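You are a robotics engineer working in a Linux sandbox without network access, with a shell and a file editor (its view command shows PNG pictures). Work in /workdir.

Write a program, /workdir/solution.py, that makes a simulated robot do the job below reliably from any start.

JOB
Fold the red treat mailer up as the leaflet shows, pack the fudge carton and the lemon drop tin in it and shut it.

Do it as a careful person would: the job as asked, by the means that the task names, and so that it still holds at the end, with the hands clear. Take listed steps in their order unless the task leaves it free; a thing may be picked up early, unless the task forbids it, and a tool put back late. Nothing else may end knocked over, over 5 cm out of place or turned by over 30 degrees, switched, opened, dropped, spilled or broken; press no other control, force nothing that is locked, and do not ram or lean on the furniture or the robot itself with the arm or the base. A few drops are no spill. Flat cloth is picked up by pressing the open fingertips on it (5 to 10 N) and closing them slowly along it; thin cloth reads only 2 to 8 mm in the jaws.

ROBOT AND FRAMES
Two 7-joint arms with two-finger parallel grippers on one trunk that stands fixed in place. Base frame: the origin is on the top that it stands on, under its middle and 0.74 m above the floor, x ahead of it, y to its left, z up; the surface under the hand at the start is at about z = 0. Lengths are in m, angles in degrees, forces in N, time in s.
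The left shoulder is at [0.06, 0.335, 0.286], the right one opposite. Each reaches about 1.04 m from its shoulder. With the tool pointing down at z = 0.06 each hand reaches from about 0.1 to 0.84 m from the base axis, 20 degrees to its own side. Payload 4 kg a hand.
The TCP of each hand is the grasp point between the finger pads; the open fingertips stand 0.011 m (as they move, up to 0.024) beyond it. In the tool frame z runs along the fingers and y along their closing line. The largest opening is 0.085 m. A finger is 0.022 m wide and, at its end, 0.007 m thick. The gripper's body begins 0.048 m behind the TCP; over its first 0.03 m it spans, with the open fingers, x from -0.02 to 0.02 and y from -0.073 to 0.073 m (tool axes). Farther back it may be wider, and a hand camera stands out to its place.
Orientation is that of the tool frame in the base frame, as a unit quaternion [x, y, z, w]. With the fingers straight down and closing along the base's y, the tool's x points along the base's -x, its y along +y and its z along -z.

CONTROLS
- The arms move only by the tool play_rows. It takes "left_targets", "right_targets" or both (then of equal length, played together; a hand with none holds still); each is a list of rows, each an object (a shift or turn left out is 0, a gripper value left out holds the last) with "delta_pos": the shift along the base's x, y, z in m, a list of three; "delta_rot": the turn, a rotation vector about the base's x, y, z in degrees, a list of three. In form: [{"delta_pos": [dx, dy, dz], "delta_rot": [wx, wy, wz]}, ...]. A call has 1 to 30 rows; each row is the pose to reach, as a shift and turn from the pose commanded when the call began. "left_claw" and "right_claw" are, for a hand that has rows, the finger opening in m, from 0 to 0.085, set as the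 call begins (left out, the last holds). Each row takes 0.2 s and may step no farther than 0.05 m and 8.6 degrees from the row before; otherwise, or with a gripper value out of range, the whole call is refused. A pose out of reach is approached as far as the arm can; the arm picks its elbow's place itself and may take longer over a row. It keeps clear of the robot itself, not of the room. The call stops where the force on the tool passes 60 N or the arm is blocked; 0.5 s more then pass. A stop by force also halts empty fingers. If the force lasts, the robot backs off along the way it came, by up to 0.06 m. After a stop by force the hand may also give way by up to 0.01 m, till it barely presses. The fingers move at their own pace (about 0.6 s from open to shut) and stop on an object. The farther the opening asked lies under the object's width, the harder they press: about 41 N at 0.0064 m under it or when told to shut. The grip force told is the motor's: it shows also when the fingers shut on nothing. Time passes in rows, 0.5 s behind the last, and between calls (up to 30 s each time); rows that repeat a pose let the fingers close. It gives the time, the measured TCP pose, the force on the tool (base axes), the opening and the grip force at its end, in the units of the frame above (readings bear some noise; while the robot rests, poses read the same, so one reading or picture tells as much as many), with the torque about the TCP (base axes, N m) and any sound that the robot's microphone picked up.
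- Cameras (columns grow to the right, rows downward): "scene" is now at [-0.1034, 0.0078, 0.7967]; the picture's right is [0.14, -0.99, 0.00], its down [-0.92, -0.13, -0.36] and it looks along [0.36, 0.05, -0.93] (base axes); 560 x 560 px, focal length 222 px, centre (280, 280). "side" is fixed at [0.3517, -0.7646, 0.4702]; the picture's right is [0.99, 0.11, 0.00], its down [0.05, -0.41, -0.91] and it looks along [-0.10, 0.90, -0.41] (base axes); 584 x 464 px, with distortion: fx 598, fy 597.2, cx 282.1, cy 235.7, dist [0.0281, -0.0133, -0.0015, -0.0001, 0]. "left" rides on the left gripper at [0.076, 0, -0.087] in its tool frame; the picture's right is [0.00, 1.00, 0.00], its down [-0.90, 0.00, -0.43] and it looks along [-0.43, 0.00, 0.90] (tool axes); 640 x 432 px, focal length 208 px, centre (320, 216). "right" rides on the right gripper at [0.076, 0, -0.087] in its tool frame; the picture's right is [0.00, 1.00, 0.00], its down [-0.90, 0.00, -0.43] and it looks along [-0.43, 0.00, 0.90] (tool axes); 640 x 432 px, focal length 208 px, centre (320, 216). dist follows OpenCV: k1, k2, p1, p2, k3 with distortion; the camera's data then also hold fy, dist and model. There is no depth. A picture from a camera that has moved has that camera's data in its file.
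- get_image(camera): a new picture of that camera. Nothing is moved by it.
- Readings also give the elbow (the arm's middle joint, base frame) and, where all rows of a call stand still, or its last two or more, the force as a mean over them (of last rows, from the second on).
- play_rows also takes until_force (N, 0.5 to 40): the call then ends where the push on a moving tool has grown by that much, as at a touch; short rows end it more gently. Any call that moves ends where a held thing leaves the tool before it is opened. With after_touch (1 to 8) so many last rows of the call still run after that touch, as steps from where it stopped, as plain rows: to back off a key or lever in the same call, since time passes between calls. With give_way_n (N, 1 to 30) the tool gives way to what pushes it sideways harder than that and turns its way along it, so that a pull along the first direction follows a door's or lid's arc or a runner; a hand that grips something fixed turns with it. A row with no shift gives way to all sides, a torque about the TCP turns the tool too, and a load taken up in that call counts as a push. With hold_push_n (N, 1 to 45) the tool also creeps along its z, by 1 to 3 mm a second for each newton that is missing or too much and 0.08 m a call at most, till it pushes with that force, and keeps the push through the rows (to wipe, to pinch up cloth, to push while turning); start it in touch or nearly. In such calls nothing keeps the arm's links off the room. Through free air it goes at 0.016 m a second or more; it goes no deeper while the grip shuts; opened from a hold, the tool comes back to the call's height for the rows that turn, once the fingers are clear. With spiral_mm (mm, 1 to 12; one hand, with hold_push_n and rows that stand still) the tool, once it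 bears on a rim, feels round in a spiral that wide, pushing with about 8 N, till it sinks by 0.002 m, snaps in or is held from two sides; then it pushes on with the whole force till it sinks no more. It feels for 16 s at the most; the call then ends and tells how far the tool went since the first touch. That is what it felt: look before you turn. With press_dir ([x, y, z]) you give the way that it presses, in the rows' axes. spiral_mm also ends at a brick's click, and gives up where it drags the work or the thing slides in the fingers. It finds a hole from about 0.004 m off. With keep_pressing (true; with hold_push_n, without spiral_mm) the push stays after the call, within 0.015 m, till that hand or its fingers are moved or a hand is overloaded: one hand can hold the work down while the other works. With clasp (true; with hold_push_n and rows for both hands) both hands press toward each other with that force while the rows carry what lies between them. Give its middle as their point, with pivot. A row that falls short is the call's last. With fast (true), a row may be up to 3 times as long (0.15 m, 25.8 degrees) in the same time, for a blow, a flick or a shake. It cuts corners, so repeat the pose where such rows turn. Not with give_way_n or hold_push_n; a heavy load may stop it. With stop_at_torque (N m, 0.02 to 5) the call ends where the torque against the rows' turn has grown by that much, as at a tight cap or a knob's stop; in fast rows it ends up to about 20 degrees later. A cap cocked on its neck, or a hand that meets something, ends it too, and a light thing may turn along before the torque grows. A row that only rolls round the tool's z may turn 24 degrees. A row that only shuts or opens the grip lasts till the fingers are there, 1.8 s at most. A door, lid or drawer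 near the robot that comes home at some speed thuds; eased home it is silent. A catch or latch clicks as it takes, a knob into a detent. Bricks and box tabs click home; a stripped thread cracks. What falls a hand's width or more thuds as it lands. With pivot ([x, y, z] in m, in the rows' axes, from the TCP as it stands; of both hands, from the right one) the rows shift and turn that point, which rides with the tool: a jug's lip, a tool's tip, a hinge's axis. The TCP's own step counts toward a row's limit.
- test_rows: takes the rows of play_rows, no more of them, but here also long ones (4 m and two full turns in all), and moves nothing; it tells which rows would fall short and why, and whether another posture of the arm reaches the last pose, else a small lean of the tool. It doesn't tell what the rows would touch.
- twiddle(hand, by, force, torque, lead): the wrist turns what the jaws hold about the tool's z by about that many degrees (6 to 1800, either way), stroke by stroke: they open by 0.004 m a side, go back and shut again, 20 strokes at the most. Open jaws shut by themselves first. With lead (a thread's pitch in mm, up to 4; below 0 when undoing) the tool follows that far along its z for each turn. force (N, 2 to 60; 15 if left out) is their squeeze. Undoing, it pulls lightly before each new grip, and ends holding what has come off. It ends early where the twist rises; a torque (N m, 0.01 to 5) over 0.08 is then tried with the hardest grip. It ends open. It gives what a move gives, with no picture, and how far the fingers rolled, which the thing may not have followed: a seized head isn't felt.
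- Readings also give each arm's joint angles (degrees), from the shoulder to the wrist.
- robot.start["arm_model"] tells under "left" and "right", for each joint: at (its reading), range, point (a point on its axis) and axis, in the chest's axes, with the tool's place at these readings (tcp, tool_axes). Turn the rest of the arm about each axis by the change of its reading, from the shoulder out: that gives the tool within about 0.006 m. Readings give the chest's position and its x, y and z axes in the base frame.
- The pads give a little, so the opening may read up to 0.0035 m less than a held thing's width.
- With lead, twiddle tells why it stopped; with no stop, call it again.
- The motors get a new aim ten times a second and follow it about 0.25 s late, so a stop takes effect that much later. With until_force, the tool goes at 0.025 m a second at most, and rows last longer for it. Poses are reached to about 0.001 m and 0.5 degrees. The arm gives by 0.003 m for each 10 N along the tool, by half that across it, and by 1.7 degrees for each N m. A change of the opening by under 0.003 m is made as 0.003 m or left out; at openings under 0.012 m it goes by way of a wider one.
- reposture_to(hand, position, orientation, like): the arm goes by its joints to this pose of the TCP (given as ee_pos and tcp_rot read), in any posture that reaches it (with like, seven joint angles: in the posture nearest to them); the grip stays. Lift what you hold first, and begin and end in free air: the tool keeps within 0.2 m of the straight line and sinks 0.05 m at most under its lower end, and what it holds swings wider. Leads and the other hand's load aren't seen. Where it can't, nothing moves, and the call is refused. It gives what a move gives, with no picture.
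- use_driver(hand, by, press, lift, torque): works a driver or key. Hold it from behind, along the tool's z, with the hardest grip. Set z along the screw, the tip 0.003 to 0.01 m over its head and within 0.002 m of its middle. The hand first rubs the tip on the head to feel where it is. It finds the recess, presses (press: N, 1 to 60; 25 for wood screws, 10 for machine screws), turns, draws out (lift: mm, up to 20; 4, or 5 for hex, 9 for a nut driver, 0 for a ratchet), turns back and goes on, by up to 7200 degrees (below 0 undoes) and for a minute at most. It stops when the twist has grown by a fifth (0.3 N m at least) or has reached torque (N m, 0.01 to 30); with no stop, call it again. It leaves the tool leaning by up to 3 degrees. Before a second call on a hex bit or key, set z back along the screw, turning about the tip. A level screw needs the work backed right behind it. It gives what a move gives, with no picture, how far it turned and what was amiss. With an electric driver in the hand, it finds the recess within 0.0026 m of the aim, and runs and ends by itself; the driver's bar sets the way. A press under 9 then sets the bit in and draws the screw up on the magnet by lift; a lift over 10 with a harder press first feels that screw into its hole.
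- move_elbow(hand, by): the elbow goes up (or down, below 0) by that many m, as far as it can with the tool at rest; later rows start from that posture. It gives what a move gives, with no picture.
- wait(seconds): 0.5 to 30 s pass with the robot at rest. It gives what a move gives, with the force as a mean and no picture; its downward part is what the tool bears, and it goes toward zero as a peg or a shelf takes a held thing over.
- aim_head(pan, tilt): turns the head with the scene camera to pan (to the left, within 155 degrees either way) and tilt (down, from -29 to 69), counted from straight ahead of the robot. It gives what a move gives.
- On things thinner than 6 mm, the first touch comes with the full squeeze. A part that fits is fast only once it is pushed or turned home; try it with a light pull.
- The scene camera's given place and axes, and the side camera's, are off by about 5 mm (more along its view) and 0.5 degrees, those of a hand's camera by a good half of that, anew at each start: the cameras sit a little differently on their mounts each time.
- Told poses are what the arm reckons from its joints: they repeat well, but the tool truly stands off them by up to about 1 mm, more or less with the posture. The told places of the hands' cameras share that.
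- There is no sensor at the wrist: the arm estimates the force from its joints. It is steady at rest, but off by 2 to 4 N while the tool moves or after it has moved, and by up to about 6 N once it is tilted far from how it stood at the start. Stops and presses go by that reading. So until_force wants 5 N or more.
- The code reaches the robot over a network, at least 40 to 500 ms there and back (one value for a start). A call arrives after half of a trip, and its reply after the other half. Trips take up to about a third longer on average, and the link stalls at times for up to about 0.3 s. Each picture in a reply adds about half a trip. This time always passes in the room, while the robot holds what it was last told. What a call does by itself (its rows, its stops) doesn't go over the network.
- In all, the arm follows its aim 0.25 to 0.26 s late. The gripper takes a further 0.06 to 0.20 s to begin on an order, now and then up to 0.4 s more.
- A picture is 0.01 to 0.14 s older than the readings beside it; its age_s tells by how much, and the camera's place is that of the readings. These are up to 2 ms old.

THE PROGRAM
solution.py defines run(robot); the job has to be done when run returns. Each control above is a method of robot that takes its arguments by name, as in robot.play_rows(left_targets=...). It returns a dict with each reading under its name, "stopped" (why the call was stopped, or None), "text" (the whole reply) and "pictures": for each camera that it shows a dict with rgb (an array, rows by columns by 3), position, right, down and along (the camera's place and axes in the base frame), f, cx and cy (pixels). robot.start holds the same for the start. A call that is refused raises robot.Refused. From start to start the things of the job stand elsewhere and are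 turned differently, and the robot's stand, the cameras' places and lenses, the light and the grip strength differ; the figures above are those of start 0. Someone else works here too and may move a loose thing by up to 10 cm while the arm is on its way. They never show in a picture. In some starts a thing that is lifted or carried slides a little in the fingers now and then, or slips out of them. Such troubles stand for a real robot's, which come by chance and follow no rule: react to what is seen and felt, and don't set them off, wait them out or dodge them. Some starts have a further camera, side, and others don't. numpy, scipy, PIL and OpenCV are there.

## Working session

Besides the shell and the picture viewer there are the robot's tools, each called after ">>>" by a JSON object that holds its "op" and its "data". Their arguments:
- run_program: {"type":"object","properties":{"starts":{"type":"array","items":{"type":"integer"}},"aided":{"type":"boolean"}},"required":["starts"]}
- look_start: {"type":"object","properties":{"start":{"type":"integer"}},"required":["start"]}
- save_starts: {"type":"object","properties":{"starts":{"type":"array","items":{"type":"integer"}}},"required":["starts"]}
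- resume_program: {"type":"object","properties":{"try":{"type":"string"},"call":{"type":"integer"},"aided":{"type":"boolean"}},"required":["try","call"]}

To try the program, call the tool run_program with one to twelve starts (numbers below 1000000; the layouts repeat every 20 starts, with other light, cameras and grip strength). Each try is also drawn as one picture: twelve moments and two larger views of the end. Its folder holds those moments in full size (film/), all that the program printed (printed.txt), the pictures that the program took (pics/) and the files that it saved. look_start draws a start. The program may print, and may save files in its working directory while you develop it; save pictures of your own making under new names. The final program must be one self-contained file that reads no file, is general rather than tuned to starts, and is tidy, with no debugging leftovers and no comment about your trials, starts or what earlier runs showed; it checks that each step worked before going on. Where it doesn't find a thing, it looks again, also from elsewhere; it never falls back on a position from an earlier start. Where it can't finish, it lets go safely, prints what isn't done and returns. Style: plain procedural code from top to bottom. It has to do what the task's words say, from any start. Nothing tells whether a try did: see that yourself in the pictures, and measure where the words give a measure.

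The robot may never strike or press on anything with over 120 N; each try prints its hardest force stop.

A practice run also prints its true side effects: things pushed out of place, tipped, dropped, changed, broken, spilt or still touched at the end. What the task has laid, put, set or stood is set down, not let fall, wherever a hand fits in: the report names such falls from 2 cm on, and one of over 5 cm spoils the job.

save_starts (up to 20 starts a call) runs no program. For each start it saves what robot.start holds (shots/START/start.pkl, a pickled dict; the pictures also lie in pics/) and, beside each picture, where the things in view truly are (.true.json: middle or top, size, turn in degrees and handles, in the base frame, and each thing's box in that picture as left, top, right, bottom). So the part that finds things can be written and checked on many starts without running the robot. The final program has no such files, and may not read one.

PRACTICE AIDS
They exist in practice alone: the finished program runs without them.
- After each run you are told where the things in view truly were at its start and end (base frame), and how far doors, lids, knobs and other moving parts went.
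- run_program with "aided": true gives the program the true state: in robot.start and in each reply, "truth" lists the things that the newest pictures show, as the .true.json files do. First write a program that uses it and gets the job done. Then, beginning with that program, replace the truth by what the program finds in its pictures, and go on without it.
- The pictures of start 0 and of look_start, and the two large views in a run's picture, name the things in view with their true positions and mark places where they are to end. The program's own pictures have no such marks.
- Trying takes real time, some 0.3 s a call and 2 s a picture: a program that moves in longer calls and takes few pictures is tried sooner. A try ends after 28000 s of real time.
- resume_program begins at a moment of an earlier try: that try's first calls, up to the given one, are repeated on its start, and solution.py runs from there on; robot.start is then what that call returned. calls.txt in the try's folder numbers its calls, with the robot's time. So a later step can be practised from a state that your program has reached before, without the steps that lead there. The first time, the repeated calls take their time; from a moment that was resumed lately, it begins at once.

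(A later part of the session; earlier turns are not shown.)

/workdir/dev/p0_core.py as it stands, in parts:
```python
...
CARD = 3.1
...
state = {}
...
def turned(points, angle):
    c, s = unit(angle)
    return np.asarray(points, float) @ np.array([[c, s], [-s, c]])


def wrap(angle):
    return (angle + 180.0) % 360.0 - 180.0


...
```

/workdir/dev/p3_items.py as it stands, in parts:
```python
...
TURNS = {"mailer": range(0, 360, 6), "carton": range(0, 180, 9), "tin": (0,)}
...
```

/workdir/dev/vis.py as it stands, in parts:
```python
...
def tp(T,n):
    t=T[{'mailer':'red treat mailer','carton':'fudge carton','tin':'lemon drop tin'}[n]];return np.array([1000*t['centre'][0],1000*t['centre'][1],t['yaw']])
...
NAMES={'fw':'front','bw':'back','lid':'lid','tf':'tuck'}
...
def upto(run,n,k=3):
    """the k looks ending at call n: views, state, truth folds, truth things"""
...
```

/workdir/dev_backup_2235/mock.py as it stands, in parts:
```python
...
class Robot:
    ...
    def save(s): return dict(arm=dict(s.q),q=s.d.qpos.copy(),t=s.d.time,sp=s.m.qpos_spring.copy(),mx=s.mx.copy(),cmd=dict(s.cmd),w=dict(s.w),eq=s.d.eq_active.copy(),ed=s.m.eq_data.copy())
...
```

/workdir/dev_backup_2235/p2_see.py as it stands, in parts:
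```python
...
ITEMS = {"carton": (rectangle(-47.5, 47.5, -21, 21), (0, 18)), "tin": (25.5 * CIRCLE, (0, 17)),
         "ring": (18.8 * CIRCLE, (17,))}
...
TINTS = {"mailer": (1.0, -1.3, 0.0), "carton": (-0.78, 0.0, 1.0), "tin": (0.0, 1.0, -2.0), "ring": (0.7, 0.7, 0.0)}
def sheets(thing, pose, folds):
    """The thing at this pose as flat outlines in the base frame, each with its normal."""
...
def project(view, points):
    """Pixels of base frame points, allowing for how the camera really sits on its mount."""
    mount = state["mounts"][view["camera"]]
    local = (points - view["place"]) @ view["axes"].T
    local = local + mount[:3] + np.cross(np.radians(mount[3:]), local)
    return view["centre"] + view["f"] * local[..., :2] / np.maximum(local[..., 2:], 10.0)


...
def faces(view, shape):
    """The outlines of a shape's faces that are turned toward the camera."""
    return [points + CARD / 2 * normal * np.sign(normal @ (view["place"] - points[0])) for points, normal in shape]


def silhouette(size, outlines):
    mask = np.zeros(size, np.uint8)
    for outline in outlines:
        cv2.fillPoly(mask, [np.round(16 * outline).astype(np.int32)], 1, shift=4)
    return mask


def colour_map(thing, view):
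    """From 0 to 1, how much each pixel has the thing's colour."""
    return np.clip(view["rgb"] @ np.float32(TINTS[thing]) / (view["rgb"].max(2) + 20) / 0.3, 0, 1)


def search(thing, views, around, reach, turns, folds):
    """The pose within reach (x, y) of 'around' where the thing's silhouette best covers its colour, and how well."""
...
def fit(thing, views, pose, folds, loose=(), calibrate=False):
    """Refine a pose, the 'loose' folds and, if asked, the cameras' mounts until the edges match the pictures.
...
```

View /workdir/v.png

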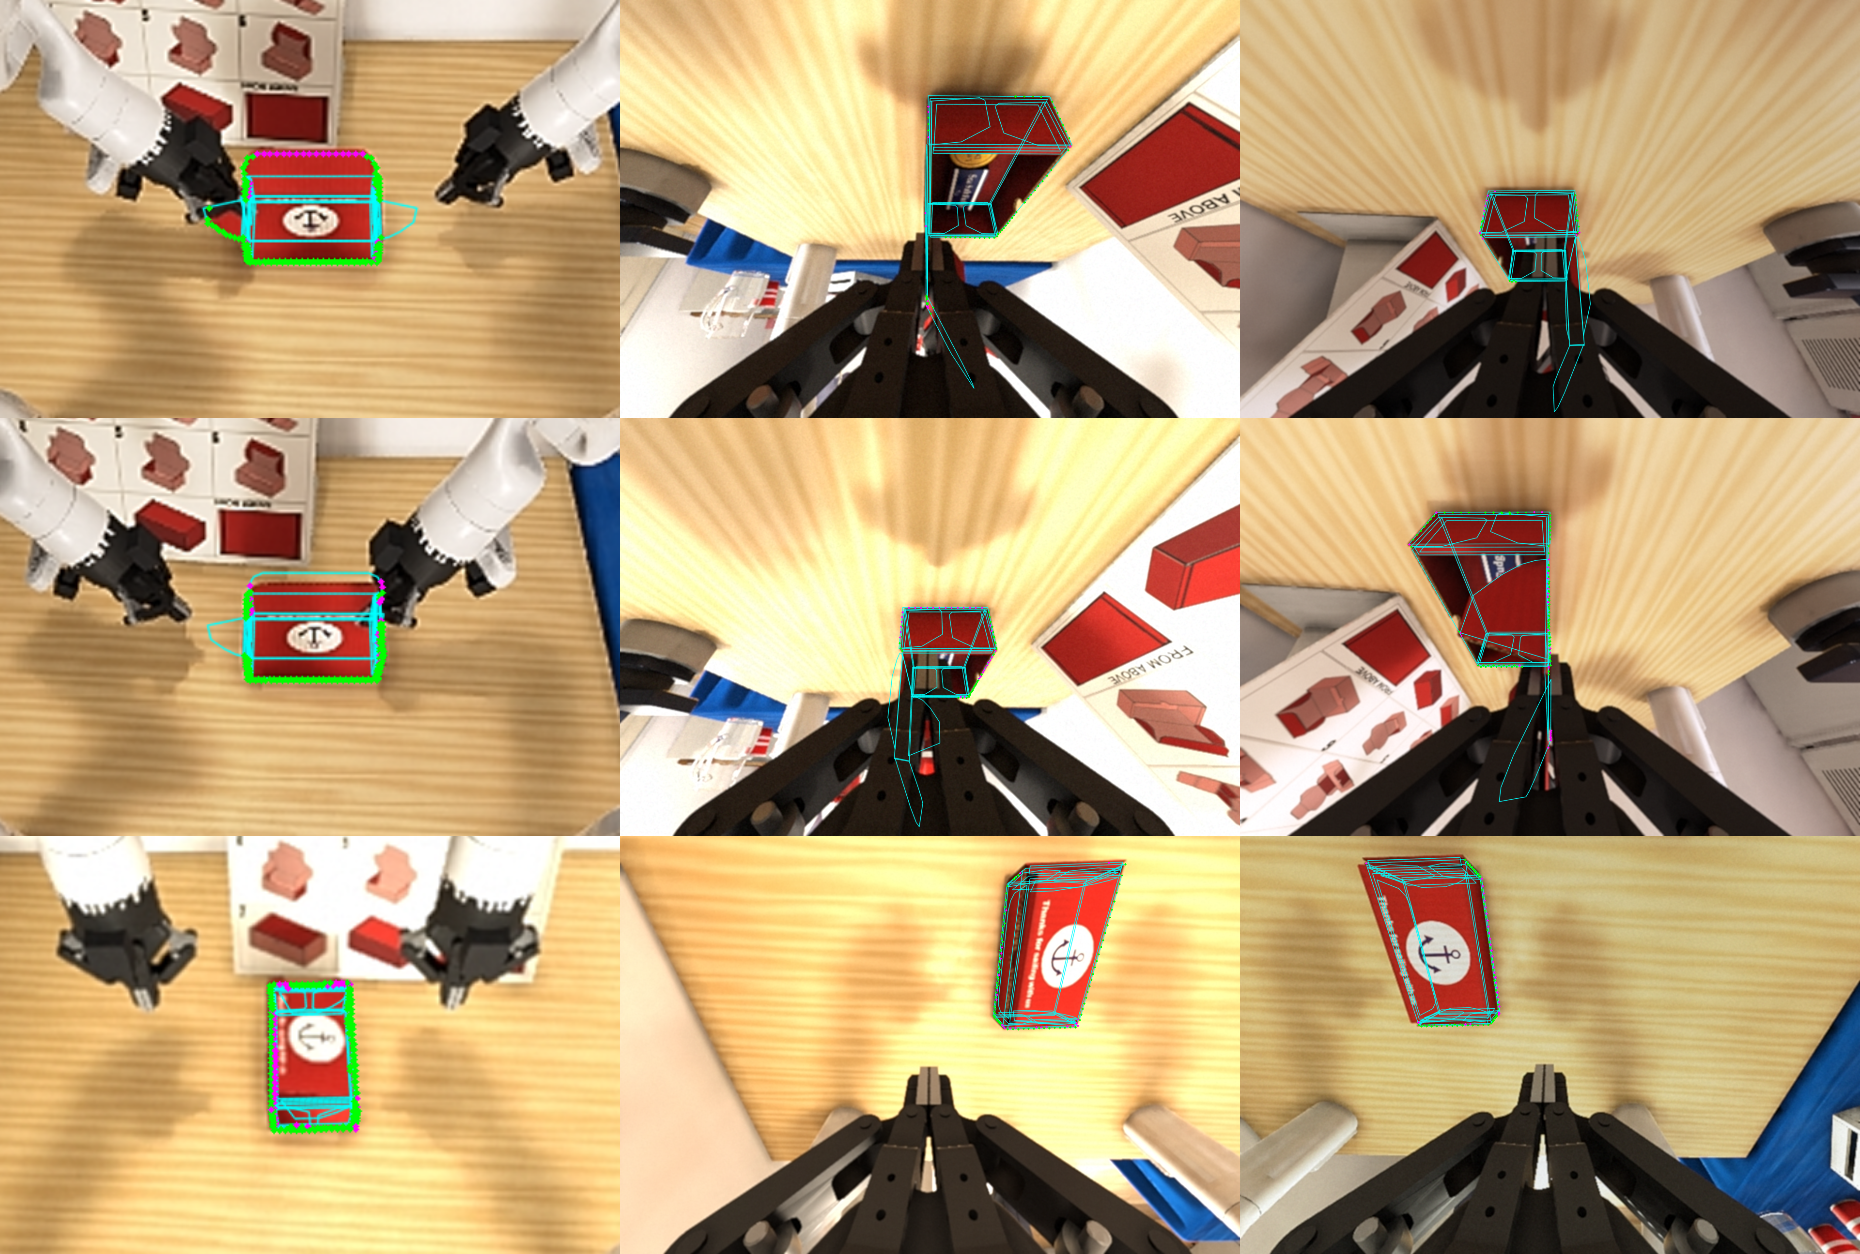

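```bash
cd /workdir && cat > x.py <<'E'
import sys,re; sys.path.insert(0,'dev')
from vis import *
ITEMS['packed carton']=(ITEMS['carton'][0],(CARD,CARD+18));ITEMS['packed tin']=(ITEMS['tin'][0],(CARD,CARD+17))
C=[]
for d in sorted(glob.glob('runs/069*')):
    for l in open(d+'/notes.txt'):
        m=re.search(r'#(\d+) near (\w+)',l)
        if m and int(m[1])>285:
            v,F,T=upto(d[5:],int(m[1]),4);v=v[-1]
            if np.linalg.norm((v['place'][:2]-state['box'][:2]))<125 and v['place'][2]>250: C.append((d[9:],int(m[1])))
for tc,tt in (((-1,0,2.5),(-0.8,2.0,-1)),((-1.5,0,4),(-0.4,1.2,-0.6))):
  TINTS['packed carton']=tc;TINTS['packed tin']=tt
  for r,n in C:
    v,F,T=upto('069_'+r,n,4);v=v[-1];s='';b=state['box'];m=tp(T,'mailer')
    for nm in('carton','tin'):
        p,sc=search('packed '+nm,[v],b,(62,62),TURNS[nm],{});e,_,sh=fit('packed '+nm,[v],p,{})
        rel=lambda p,b:np.r_[turned((p-b)[:2],-b[2]),wrap(2*(p[2]-b[2]))/2*(nm=='carton')]
        t=rel(tp(T,nm),m)
        s+=' | %s %3d %3d %s %s'%(nm,100*sc,100*sh[0],rel(p,b)-t,rel(e,b)-t) if abs(t[0])<84 else ' | absent %d'%(100*sc)
    print(r,n,s)
  print()
E
python3 x.py; python3 t14.py 069 '.lw|.fe|.ow|lid' | cut -d'|' -f1,3
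```

```text
start14 292  | carton  85  47 [-0.4  0.6 -1. ] [-0.5 -0.8 -0.7] | absent 6
start14 308  | carton  89  42 [-0.8  0.8  0. ] [-0.4 -0.7  0.4] | tin  77  51 [0.4 2.8 0. ] [ 2.3  6.8 -0. ]
start14 320  | carton  69  40 [1.2 1.5 0. ] [ 1.7 -1.4  0.8] | tin  71  48 [3.6 2.1 0. ] [ 5.3  6.7 -0. ]
start14 331  | carton  72  43 [-0.8  2.2  0. ] [2.2 0.4 1.2] | tin  70  52 [2.7 2.9 0. ] [ 5.3  7.  -0. ]
start14 342  | carton  75  46 [-1.1  3.2 -1. ] [0.5 0.9 0.2] | tin  77  50 [1.9 4.4 0. ] [ 4.3  7.2 -0. ]
start14 354  | carton  75  43 [-2.8  2.7 -1. ] [0.1 1.3 0.2] | tin  81  63 [1.9 3.  0. ] [ 0.4  2.2 -0. ]
start14 366  | carton  74  45 [-3.7  2.1 -2. ] [ 0.3  0.3 -0.5] | tin  78  55 [1.6 5.2 0. ] [ 2.5  5.6 -0. ]
start18 327  | carton  84  53 [ 2.  -0.3  1. ] [ 0.8 -2.   0.2] | absent 2
start2 301  | carton  83  48 [ 2.7  0.9 -1. ] [ 0.4 -2.  -1.1] | absent 2
start7 303  | carton  87  47 [0.2 1.7 0. ] [ 0.8 -0.7 -0.3] | absent 5
start7 314  | carton  86  48 [-0.9  1.5  2. ] [ 0.8 -1.4  0.8] | absent 5
start7 330  | carton  86  51 [-0.6  2.4  2. ] [ 0.5 -0.9  0. ] | tin  69  48 [0.9 1.7 0. ] [ 3.4  6.1 -0. ]

start14 292  | carton  86  61 [-0.4  0.6 -1. ] [-0.4 -0.7 -0.5] | absent 7
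start14 308  | carton  90  57 [-0.8  0.8  0. ] [-0.3 -0.6  0.4] | tin  74  43 [0.4 2.8 0. ] [ 2.2  7.  -0. ]
start14 320  | carton  69  48 [-1.   0.5  0. ] [ 1.6 -1.4  0.8] | tin  65  36 [3.6 2.1 0. ] [ 5.1  6.9 -0. ]
start14 331  | carton  72  63 [-0.8  2.2  0. ] [1.9 0.7 1.7] | tin  64  35 [2.7 2.9 0. ] [ 5.9  6.9 -0. ]
start14 342  | carton  74  56 [-1.1  3.2 -1. ] [0.5 1.  0.2] | tin  71  47 [1.9 4.4 0. ] [ 4.1  7.4 -0. ]
start14 354  | carton  76  61 [-2.8  2.7 -1. ] [-0.2  1.4  0.1] | tin  74  45 [1.9 3.  0. ] [ 3.7  6.  -0. ]
start14 366  | carton  75  53 [-3.7  2.1 -2. ] [-0.4  0.3 -0.3] | tin  72  52 [1.6 5.2 0. ] [ 2.5  5.7 -0. ]
start18 327  | carton  86  60 [ 2.  -0.3  1. ] [ 0.9 -1.9  0.1] | absent 4
start2 301  | carton  86  53 [ 2.7  0.9 -1. ] [ 0.6 -2.  -1.1] | absent 4
start7 303  | carton  88  53 [0.2 1.7 0. ] [ 0.6 -0.7 -0.3] | absent 6
start7 314  | carton  86  51 [-0.9  1.5  2. ] [ 0.8 -1.4  0.8] | absent 6
start7 330  | carton  86  56 [-0.6  2.4  2. ] [ 0.1 -0.9 -0. ] | tin  60  34 [2.1 5.1 0. ] [ 4.4  6.1 -0. ]

069 14 123 lfe -14.4  | [[409, 237, 0], [286, 0, 7], [283, 0, 5]] 
069 14 135 lfe 91.4  | [[28, 125, 0], [0, 320, 318], [0, 320, 321]] 
069 14 150 rfe -14.3  | [[125, 0, 0], [375, 249, 0], [121, 0, 6]] 
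069 14 162 rfe 91.8  | [[0, 303, 290], [132, 248, 0], [0, 309, 288]] 
069 14 186 low 50.6  |  50 [55, 45, 50] 
069 14 208 row 50.8  |  50 [50, 50, 55] 
069 14 379 llw 91.8  |  10 [90, 0, 10] 
069 14 400 rlw 89.9  |  10 [85, 10, 5] 
069 14 431 lid 79.0  |  80 [80, 95, 80] 
069 18 159 lfe -12.4  | [[455, 279, 0], [108, 0, 0], [115, 0, 0]] 
069 18 171 lfe 90.3  | [[49, 176, 0], [0, 292, 273], [0, 293, 273]] 
069 18 186 rfe -12.4  | [[179, 2, 0], [254, 231, 0], [173, 2, 0]] 
069 18 198 rfe 90.9  | [[0, 329, 313], [24, 130, 0], [0, 317, 300]] 
069 18 222 low 50.4  |  55 [55, 55, 50] 
069 18 244 row 50.8  |  50 [55, 50, 50] 
069 2 134 lfe -12.7  | [[369, 206, 0], [103, 0, 5], [112, 0, 5]] 
069 2 146 lfe 90.1  | [[32, 164, 0], [0, 324, 303], [0, 327, 306]] 
069 2 161 rfe -12.7  | [[98, 5, 0], [273, 216, 0], [102, 2, 0]] 
069 2 173 rfe 90.2  | [[0, 299, 287], [60, 147, 0], [0, 296, 287]] 
069 2 197 low 50.4  |  50 [55, 50, 50] 
069 2 219 row 50.3  |  50 [55, 50, 45] 
069 7 135 lfe -11.6  | [[398, 228, 0], [146, 9, 0], [140, 11, 0]] 
069 7 147 lfe 91.6  | [[48, 135, 0], [0, 346, 330], [0, 346, 334]] 
069 7 162 rfe -11.5  | [[115, 2, 0], [384, 283, 0], [92, 2, 0]] 
069 7 174 rfe 91.0  | [[0, 297, 281], [156, 260, 0], [0, 305, 282]] 
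069 7 198 low 50.7  |  55 [55, 55, 55] 
069 7 220 row 50.6  |  50 [55, 50, 55] 
069 7 344 llw 90.1  |   5 [85, 0, 10] 
069 7 365 rlw 93.9  |  10 [85, 10, 0] 
069 7 398 lid 91.5  |  95 [95, 95, 90] 
```

```bash
cd /workdir && cat > x.py <<'E'
import sys,re; sys.path.insert(0,'dev')
from vis import *
ITEMS['packed carton']=(ITEMS['carton'][0],(CARD,CARD+18));ITEMS['packed tin']=(ITEMS['tin'][0],(CARD,CARD+17));TINTS['packed tin']=(-0.8,2.0,-1)
R=[]
for r,n in (('14',308),('14',354),('7',330)):
    v,F,T=upto('069_start'+r,n,4);v=v[-1];p=tp(T,'tin');print(T['lemon drop tin'])
    v['rgb']=255*(v['rgb']/255)**.6
    z=8;c=(project(v,np.r_[p[:2],15])*z).astype(int)
    im=cv2.resize(v['rgb'].astype(np.uint8),None,fx=z,fy=z,interpolation=cv2.INTER_CUBIC)
    for o in faces(v,sheets('packed tin',p,{})): cv2.polylines(im,[np.round(16*((project(v,o)+.5)*z-.5)).astype(np.int32)],True,(0,255,255),1,16,4)
    R.append(im[c[1]-250:c[1]+250,c[0]-280:c[0]+280])
Image.fromarray(np.hstack(R)).save('v.png')
E
python3 x.py
```

```text
{'name': 'lemon drop tin', 'centre': [0.431, 0.001, 0.012], 'size': [0.051, 0.051, 0.017], 'yaw': -43.0, 'tilt': 0, 'foot_top_z': [0.003, 0.02]}
{'name': 'lemon drop tin', 'centre': [0.436, -0.013, 0.013], 'size': [0.051, 0.051, 0.017], 'yaw': -47.0, 'tilt': 2, 'foot_top_z': [0.004, 0.023]}
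{'name': 'lemon drop tin', 'centre': [0.431, -0.003, 0.012], 'size': [0.051, 0.051, 0.017], 'yaw': 76.0, 'tilt': 0, 'foot_top_z': [0.003, 0.02]}
```

View /workdir/v.png

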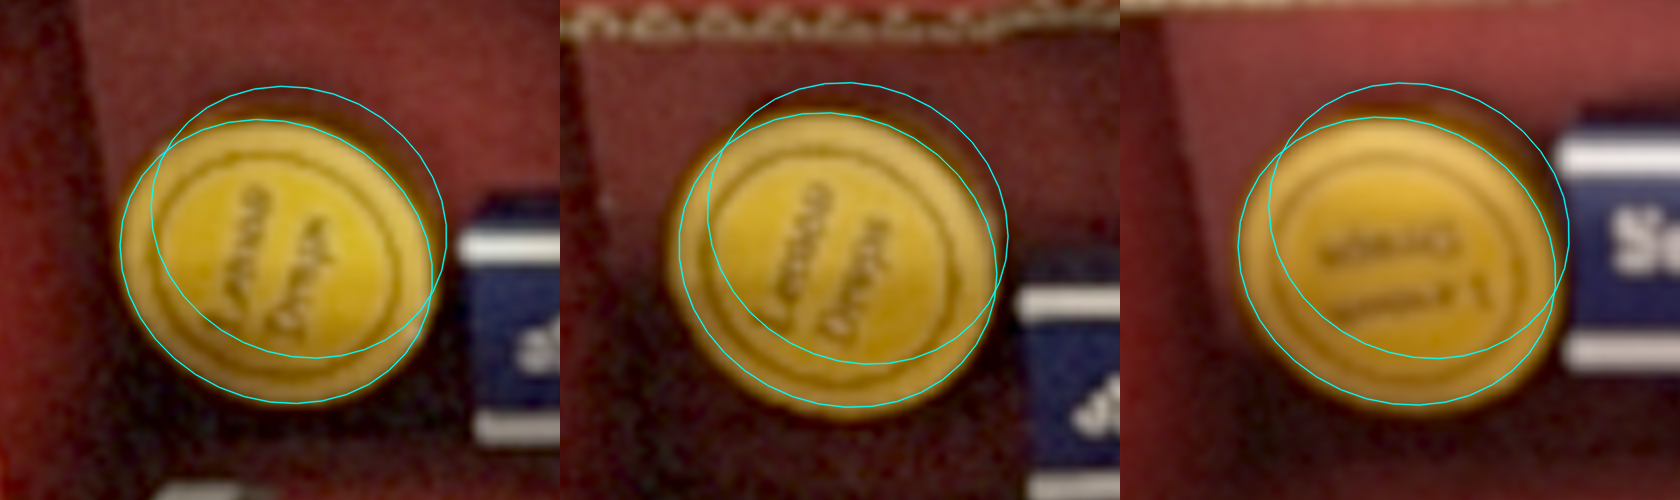

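```bash
cd /workdir && cat > x.py <<'E'
import sys,re; sys.path.insert(0,'dev')
from vis import *
ITEMS['packed carton']=(ITEMS['carton'][0],(CARD+18,));ITEMS['packed tin']=(ITEMS['tin'][0],(CARD+17,))
C=[]
for d in sorted(glob.glob('runs/069*')):
    for l in open(d+'/notes.txt'):
        m=re.search(r'#(\d+) near (\w+)',l)
        if m and int(m[1])>285:
            v,F,T=upto(d[5:],int(m[1]),4);v=v[-1]
            if np.linalg.norm((v['place'][:2]-state['box'][:2]))<125 and v['place'][2]>250: C.append((d[9:],int(m[1])))
        m=re.search(r'#(\d+) FOLD (.[fb]e)',l)
        if m:
            v,F,T=upto(d[5:],int(m[1]),4);name=NAMES[m[2]];A=(-10,5,85);shapes=[sheets("mailer",state["box"],{**state["folds"],name:a}) for a in A];o=[]
            for view in (v[0],v[3]):
                size=np.linalg.norm(view["place"]-np.r_[state["box"][:2],0])/view["f"];red=((colour_map("mailer",view)>.8)-.5)*size**2
                s=np.array([np.sum(red*silhouette(red.shape,[project(view,f) for f in faces(view,s)])) for s in shapes]);o.append(s[2]-s[:2].max())
            print(m[2],int(F[name]),int(o[0]),int(o[1]),end=' | ')
    print()
for tc,tt in (((-1.5,0,4),(-0.8,2.0,-1)),):
  TINTS['packed carton']=tc;TINTS['packed tin']=tt
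  for r,n in C:
    v,F,T=upto('069_'+r,n,4);v=v[-1];s='';b=state['box'];m=tp(T,'mailer')
    for nm in('carton','tin'):
        p,sc=search('packed '+nm,[v],b,(62,62),TURNS[nm],{});e,_,sh=fit('packed '+nm,[v],p,{})
        rel=lambda p,b:np.r_[turned((p-b)[:2],-b[2]),wrap(2*(p[2]-b[2]))/2*(nm=='carton')]
        t=rel(tp(T,nm),m)
        s+=' | %s %3d %3d %s %s'%(nm,100*sc,100*sh[0],rel(p,b)-t,rel(e,b)-t) if abs(t[0])<84 else ' | absent %d'%(100*sc)
    b2,_,sh=fit('mailer',[v],b,state['folds'])
    print(r,n,s,rel(b,m),rel(b2,m))
E
python3 x.py
```

```text
Traceback (most recent call last):
  File "/workdir/x.py", line 17, in <module>
    print(m[2],int(F[name]),int(o[0]),int(o[1]),end=' | ')
                   ~^^^^^^
KeyError: 'back ear-'
```

```bash
cd /workdir && sed -i 's/int(F\[name\])/int(F.get(name,0))/' x.py && python3 x.py
```

```text
lbe 0 -22 -968 | lfe -14 -650 -278 | lbe 82 -7 1088 | lfe 91 681 1 | rbe 0 0 -1120 | rfe -14 -505 -115 | rbe 82 0 1086 | rfe 91 620 -21 | 
lbe 0 0 -973 | lfe -12 107 -115 | lbe 82 0 1054 | lfe 90 709 -19 | rbe 0 0 -1132 | rfe -12 -451 -173 | rbe 83 0 1067 | rfe 90 627 -17 | 
lbe 0 0 -975 | lfe -12 -542 -107 | lbe 82 0 1094 | lfe 90 649 -20 | rbe 0 0 -1050 | rfe -12 -513 -102 | rbe 83 0 1006 | rfe 90 688 -9 | 
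lbe 0 0 -933 | lfe -11 -650 -140 | lbe 82 0 1093 | lfe 91 642 -11 | rbe 0 0 -1079 | rfe -11 -556 -92 | rbe 82 0 1041 | rfe 91 669 -22 | 
start14 292  | carton  86  63 [ 0.6 -1.7 -1. ] [-0.7  1.  -4.1] | absent 6 [ 0.9 -0.2  0. ] [-0.7  0.6  0. ]
start14 308  | carton  85  61 [ 0.2 -1.5  0. ] [-0.4 -0.7  0.2] | tin  84  83 [-1.9  1.8  0. ] [-1.3  0.9 -0. ] [ 1.3 -0.8  0. ] [-0.8  0.  -0. ]
start14 320  | carton  69  52 [ 1.  -4.1  0. ] [ 1.6 -1.4  0.8] | tin  78  69 [1.3 1.1 0. ] [ 1.1  1.1 -0. ] [-0.6 -0.3 -0. ] [-0.8 -0.2 -0. ]
start14 331  | carton  67  55 [ 1.3 -2.4  0. ] [1.9 3.3 1.4] | tin  76  69 [0.4 1.9 0. ] [ 1.5  1.4 -0. ] [-1.  -0.4 -0. ] [-1.5  0.  -0. ]
start14 342  | carton  70  63 [ 1.  -1.3 -1. ] [0.5 3.1 0.1] | tin  83  86 [0.7 1.1 0. ] [ 0.7  1.8 -0. ] [ 0.6 -1.  -0. ] [-1.1 -0.5 -0. ]
start14 354  | carton  75  58 [-1.7  0.4 -1. ] [-0.3  3.7 -0.1] | tin  87  94 [-0.4  2.   0. ] [ 0.   1.5 -0. ] [ 1.  -0.9  0. ] [-2.  -0.3 -0. ]
start14 366  | carton  72  55 [-1.7 -2.4 -2. ] [-0.3  2.5 -0.7] | tin  84  83 [-2.   0.8  0. ] [-0.8  0.8 -0. ] [ 1.2 -0.3 -0. ] [-1.   0.1 -0. ]
start18 327  | carton  89  63 [ 0.9 -2.5  1. ] [ 0.9 -1.9  0.2] | absent 2 [-0.5  0.8 -0. ] [ 1.   0.9 -0. ]
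start2 301  | carton  89  58 [ 1.7 -1.4 -1. ] [ 0.5  1.2 -0.8] | absent 2 [-0.3  1.7  0. ] [0.3 1.4 0. ]
start7 303  | carton  88  58 [ 1.3 -0.6  0. ] [0.7 1.5 0.1] | absent 6 [-0.2  0.5 -0. ] [-0.3  1.8 -0. ]
start7 314  | carton  89  58 [ 0.2 -0.7  2. ] [0.8 1.4 0.6] | absent 5 [-0.4  1.1 -0. ] [-0.5  1.9 -0. ]
start7 330  | carton  88  63 [0.4 0.1 2. ] [-0.1  1.8  0.6] | tin  74  77 [-1.4  0.7  0. ] [-0.3  0.5 -0. ] [-0.1  0.3 -0. ] [ 0.3  1.6 -0. ]
```

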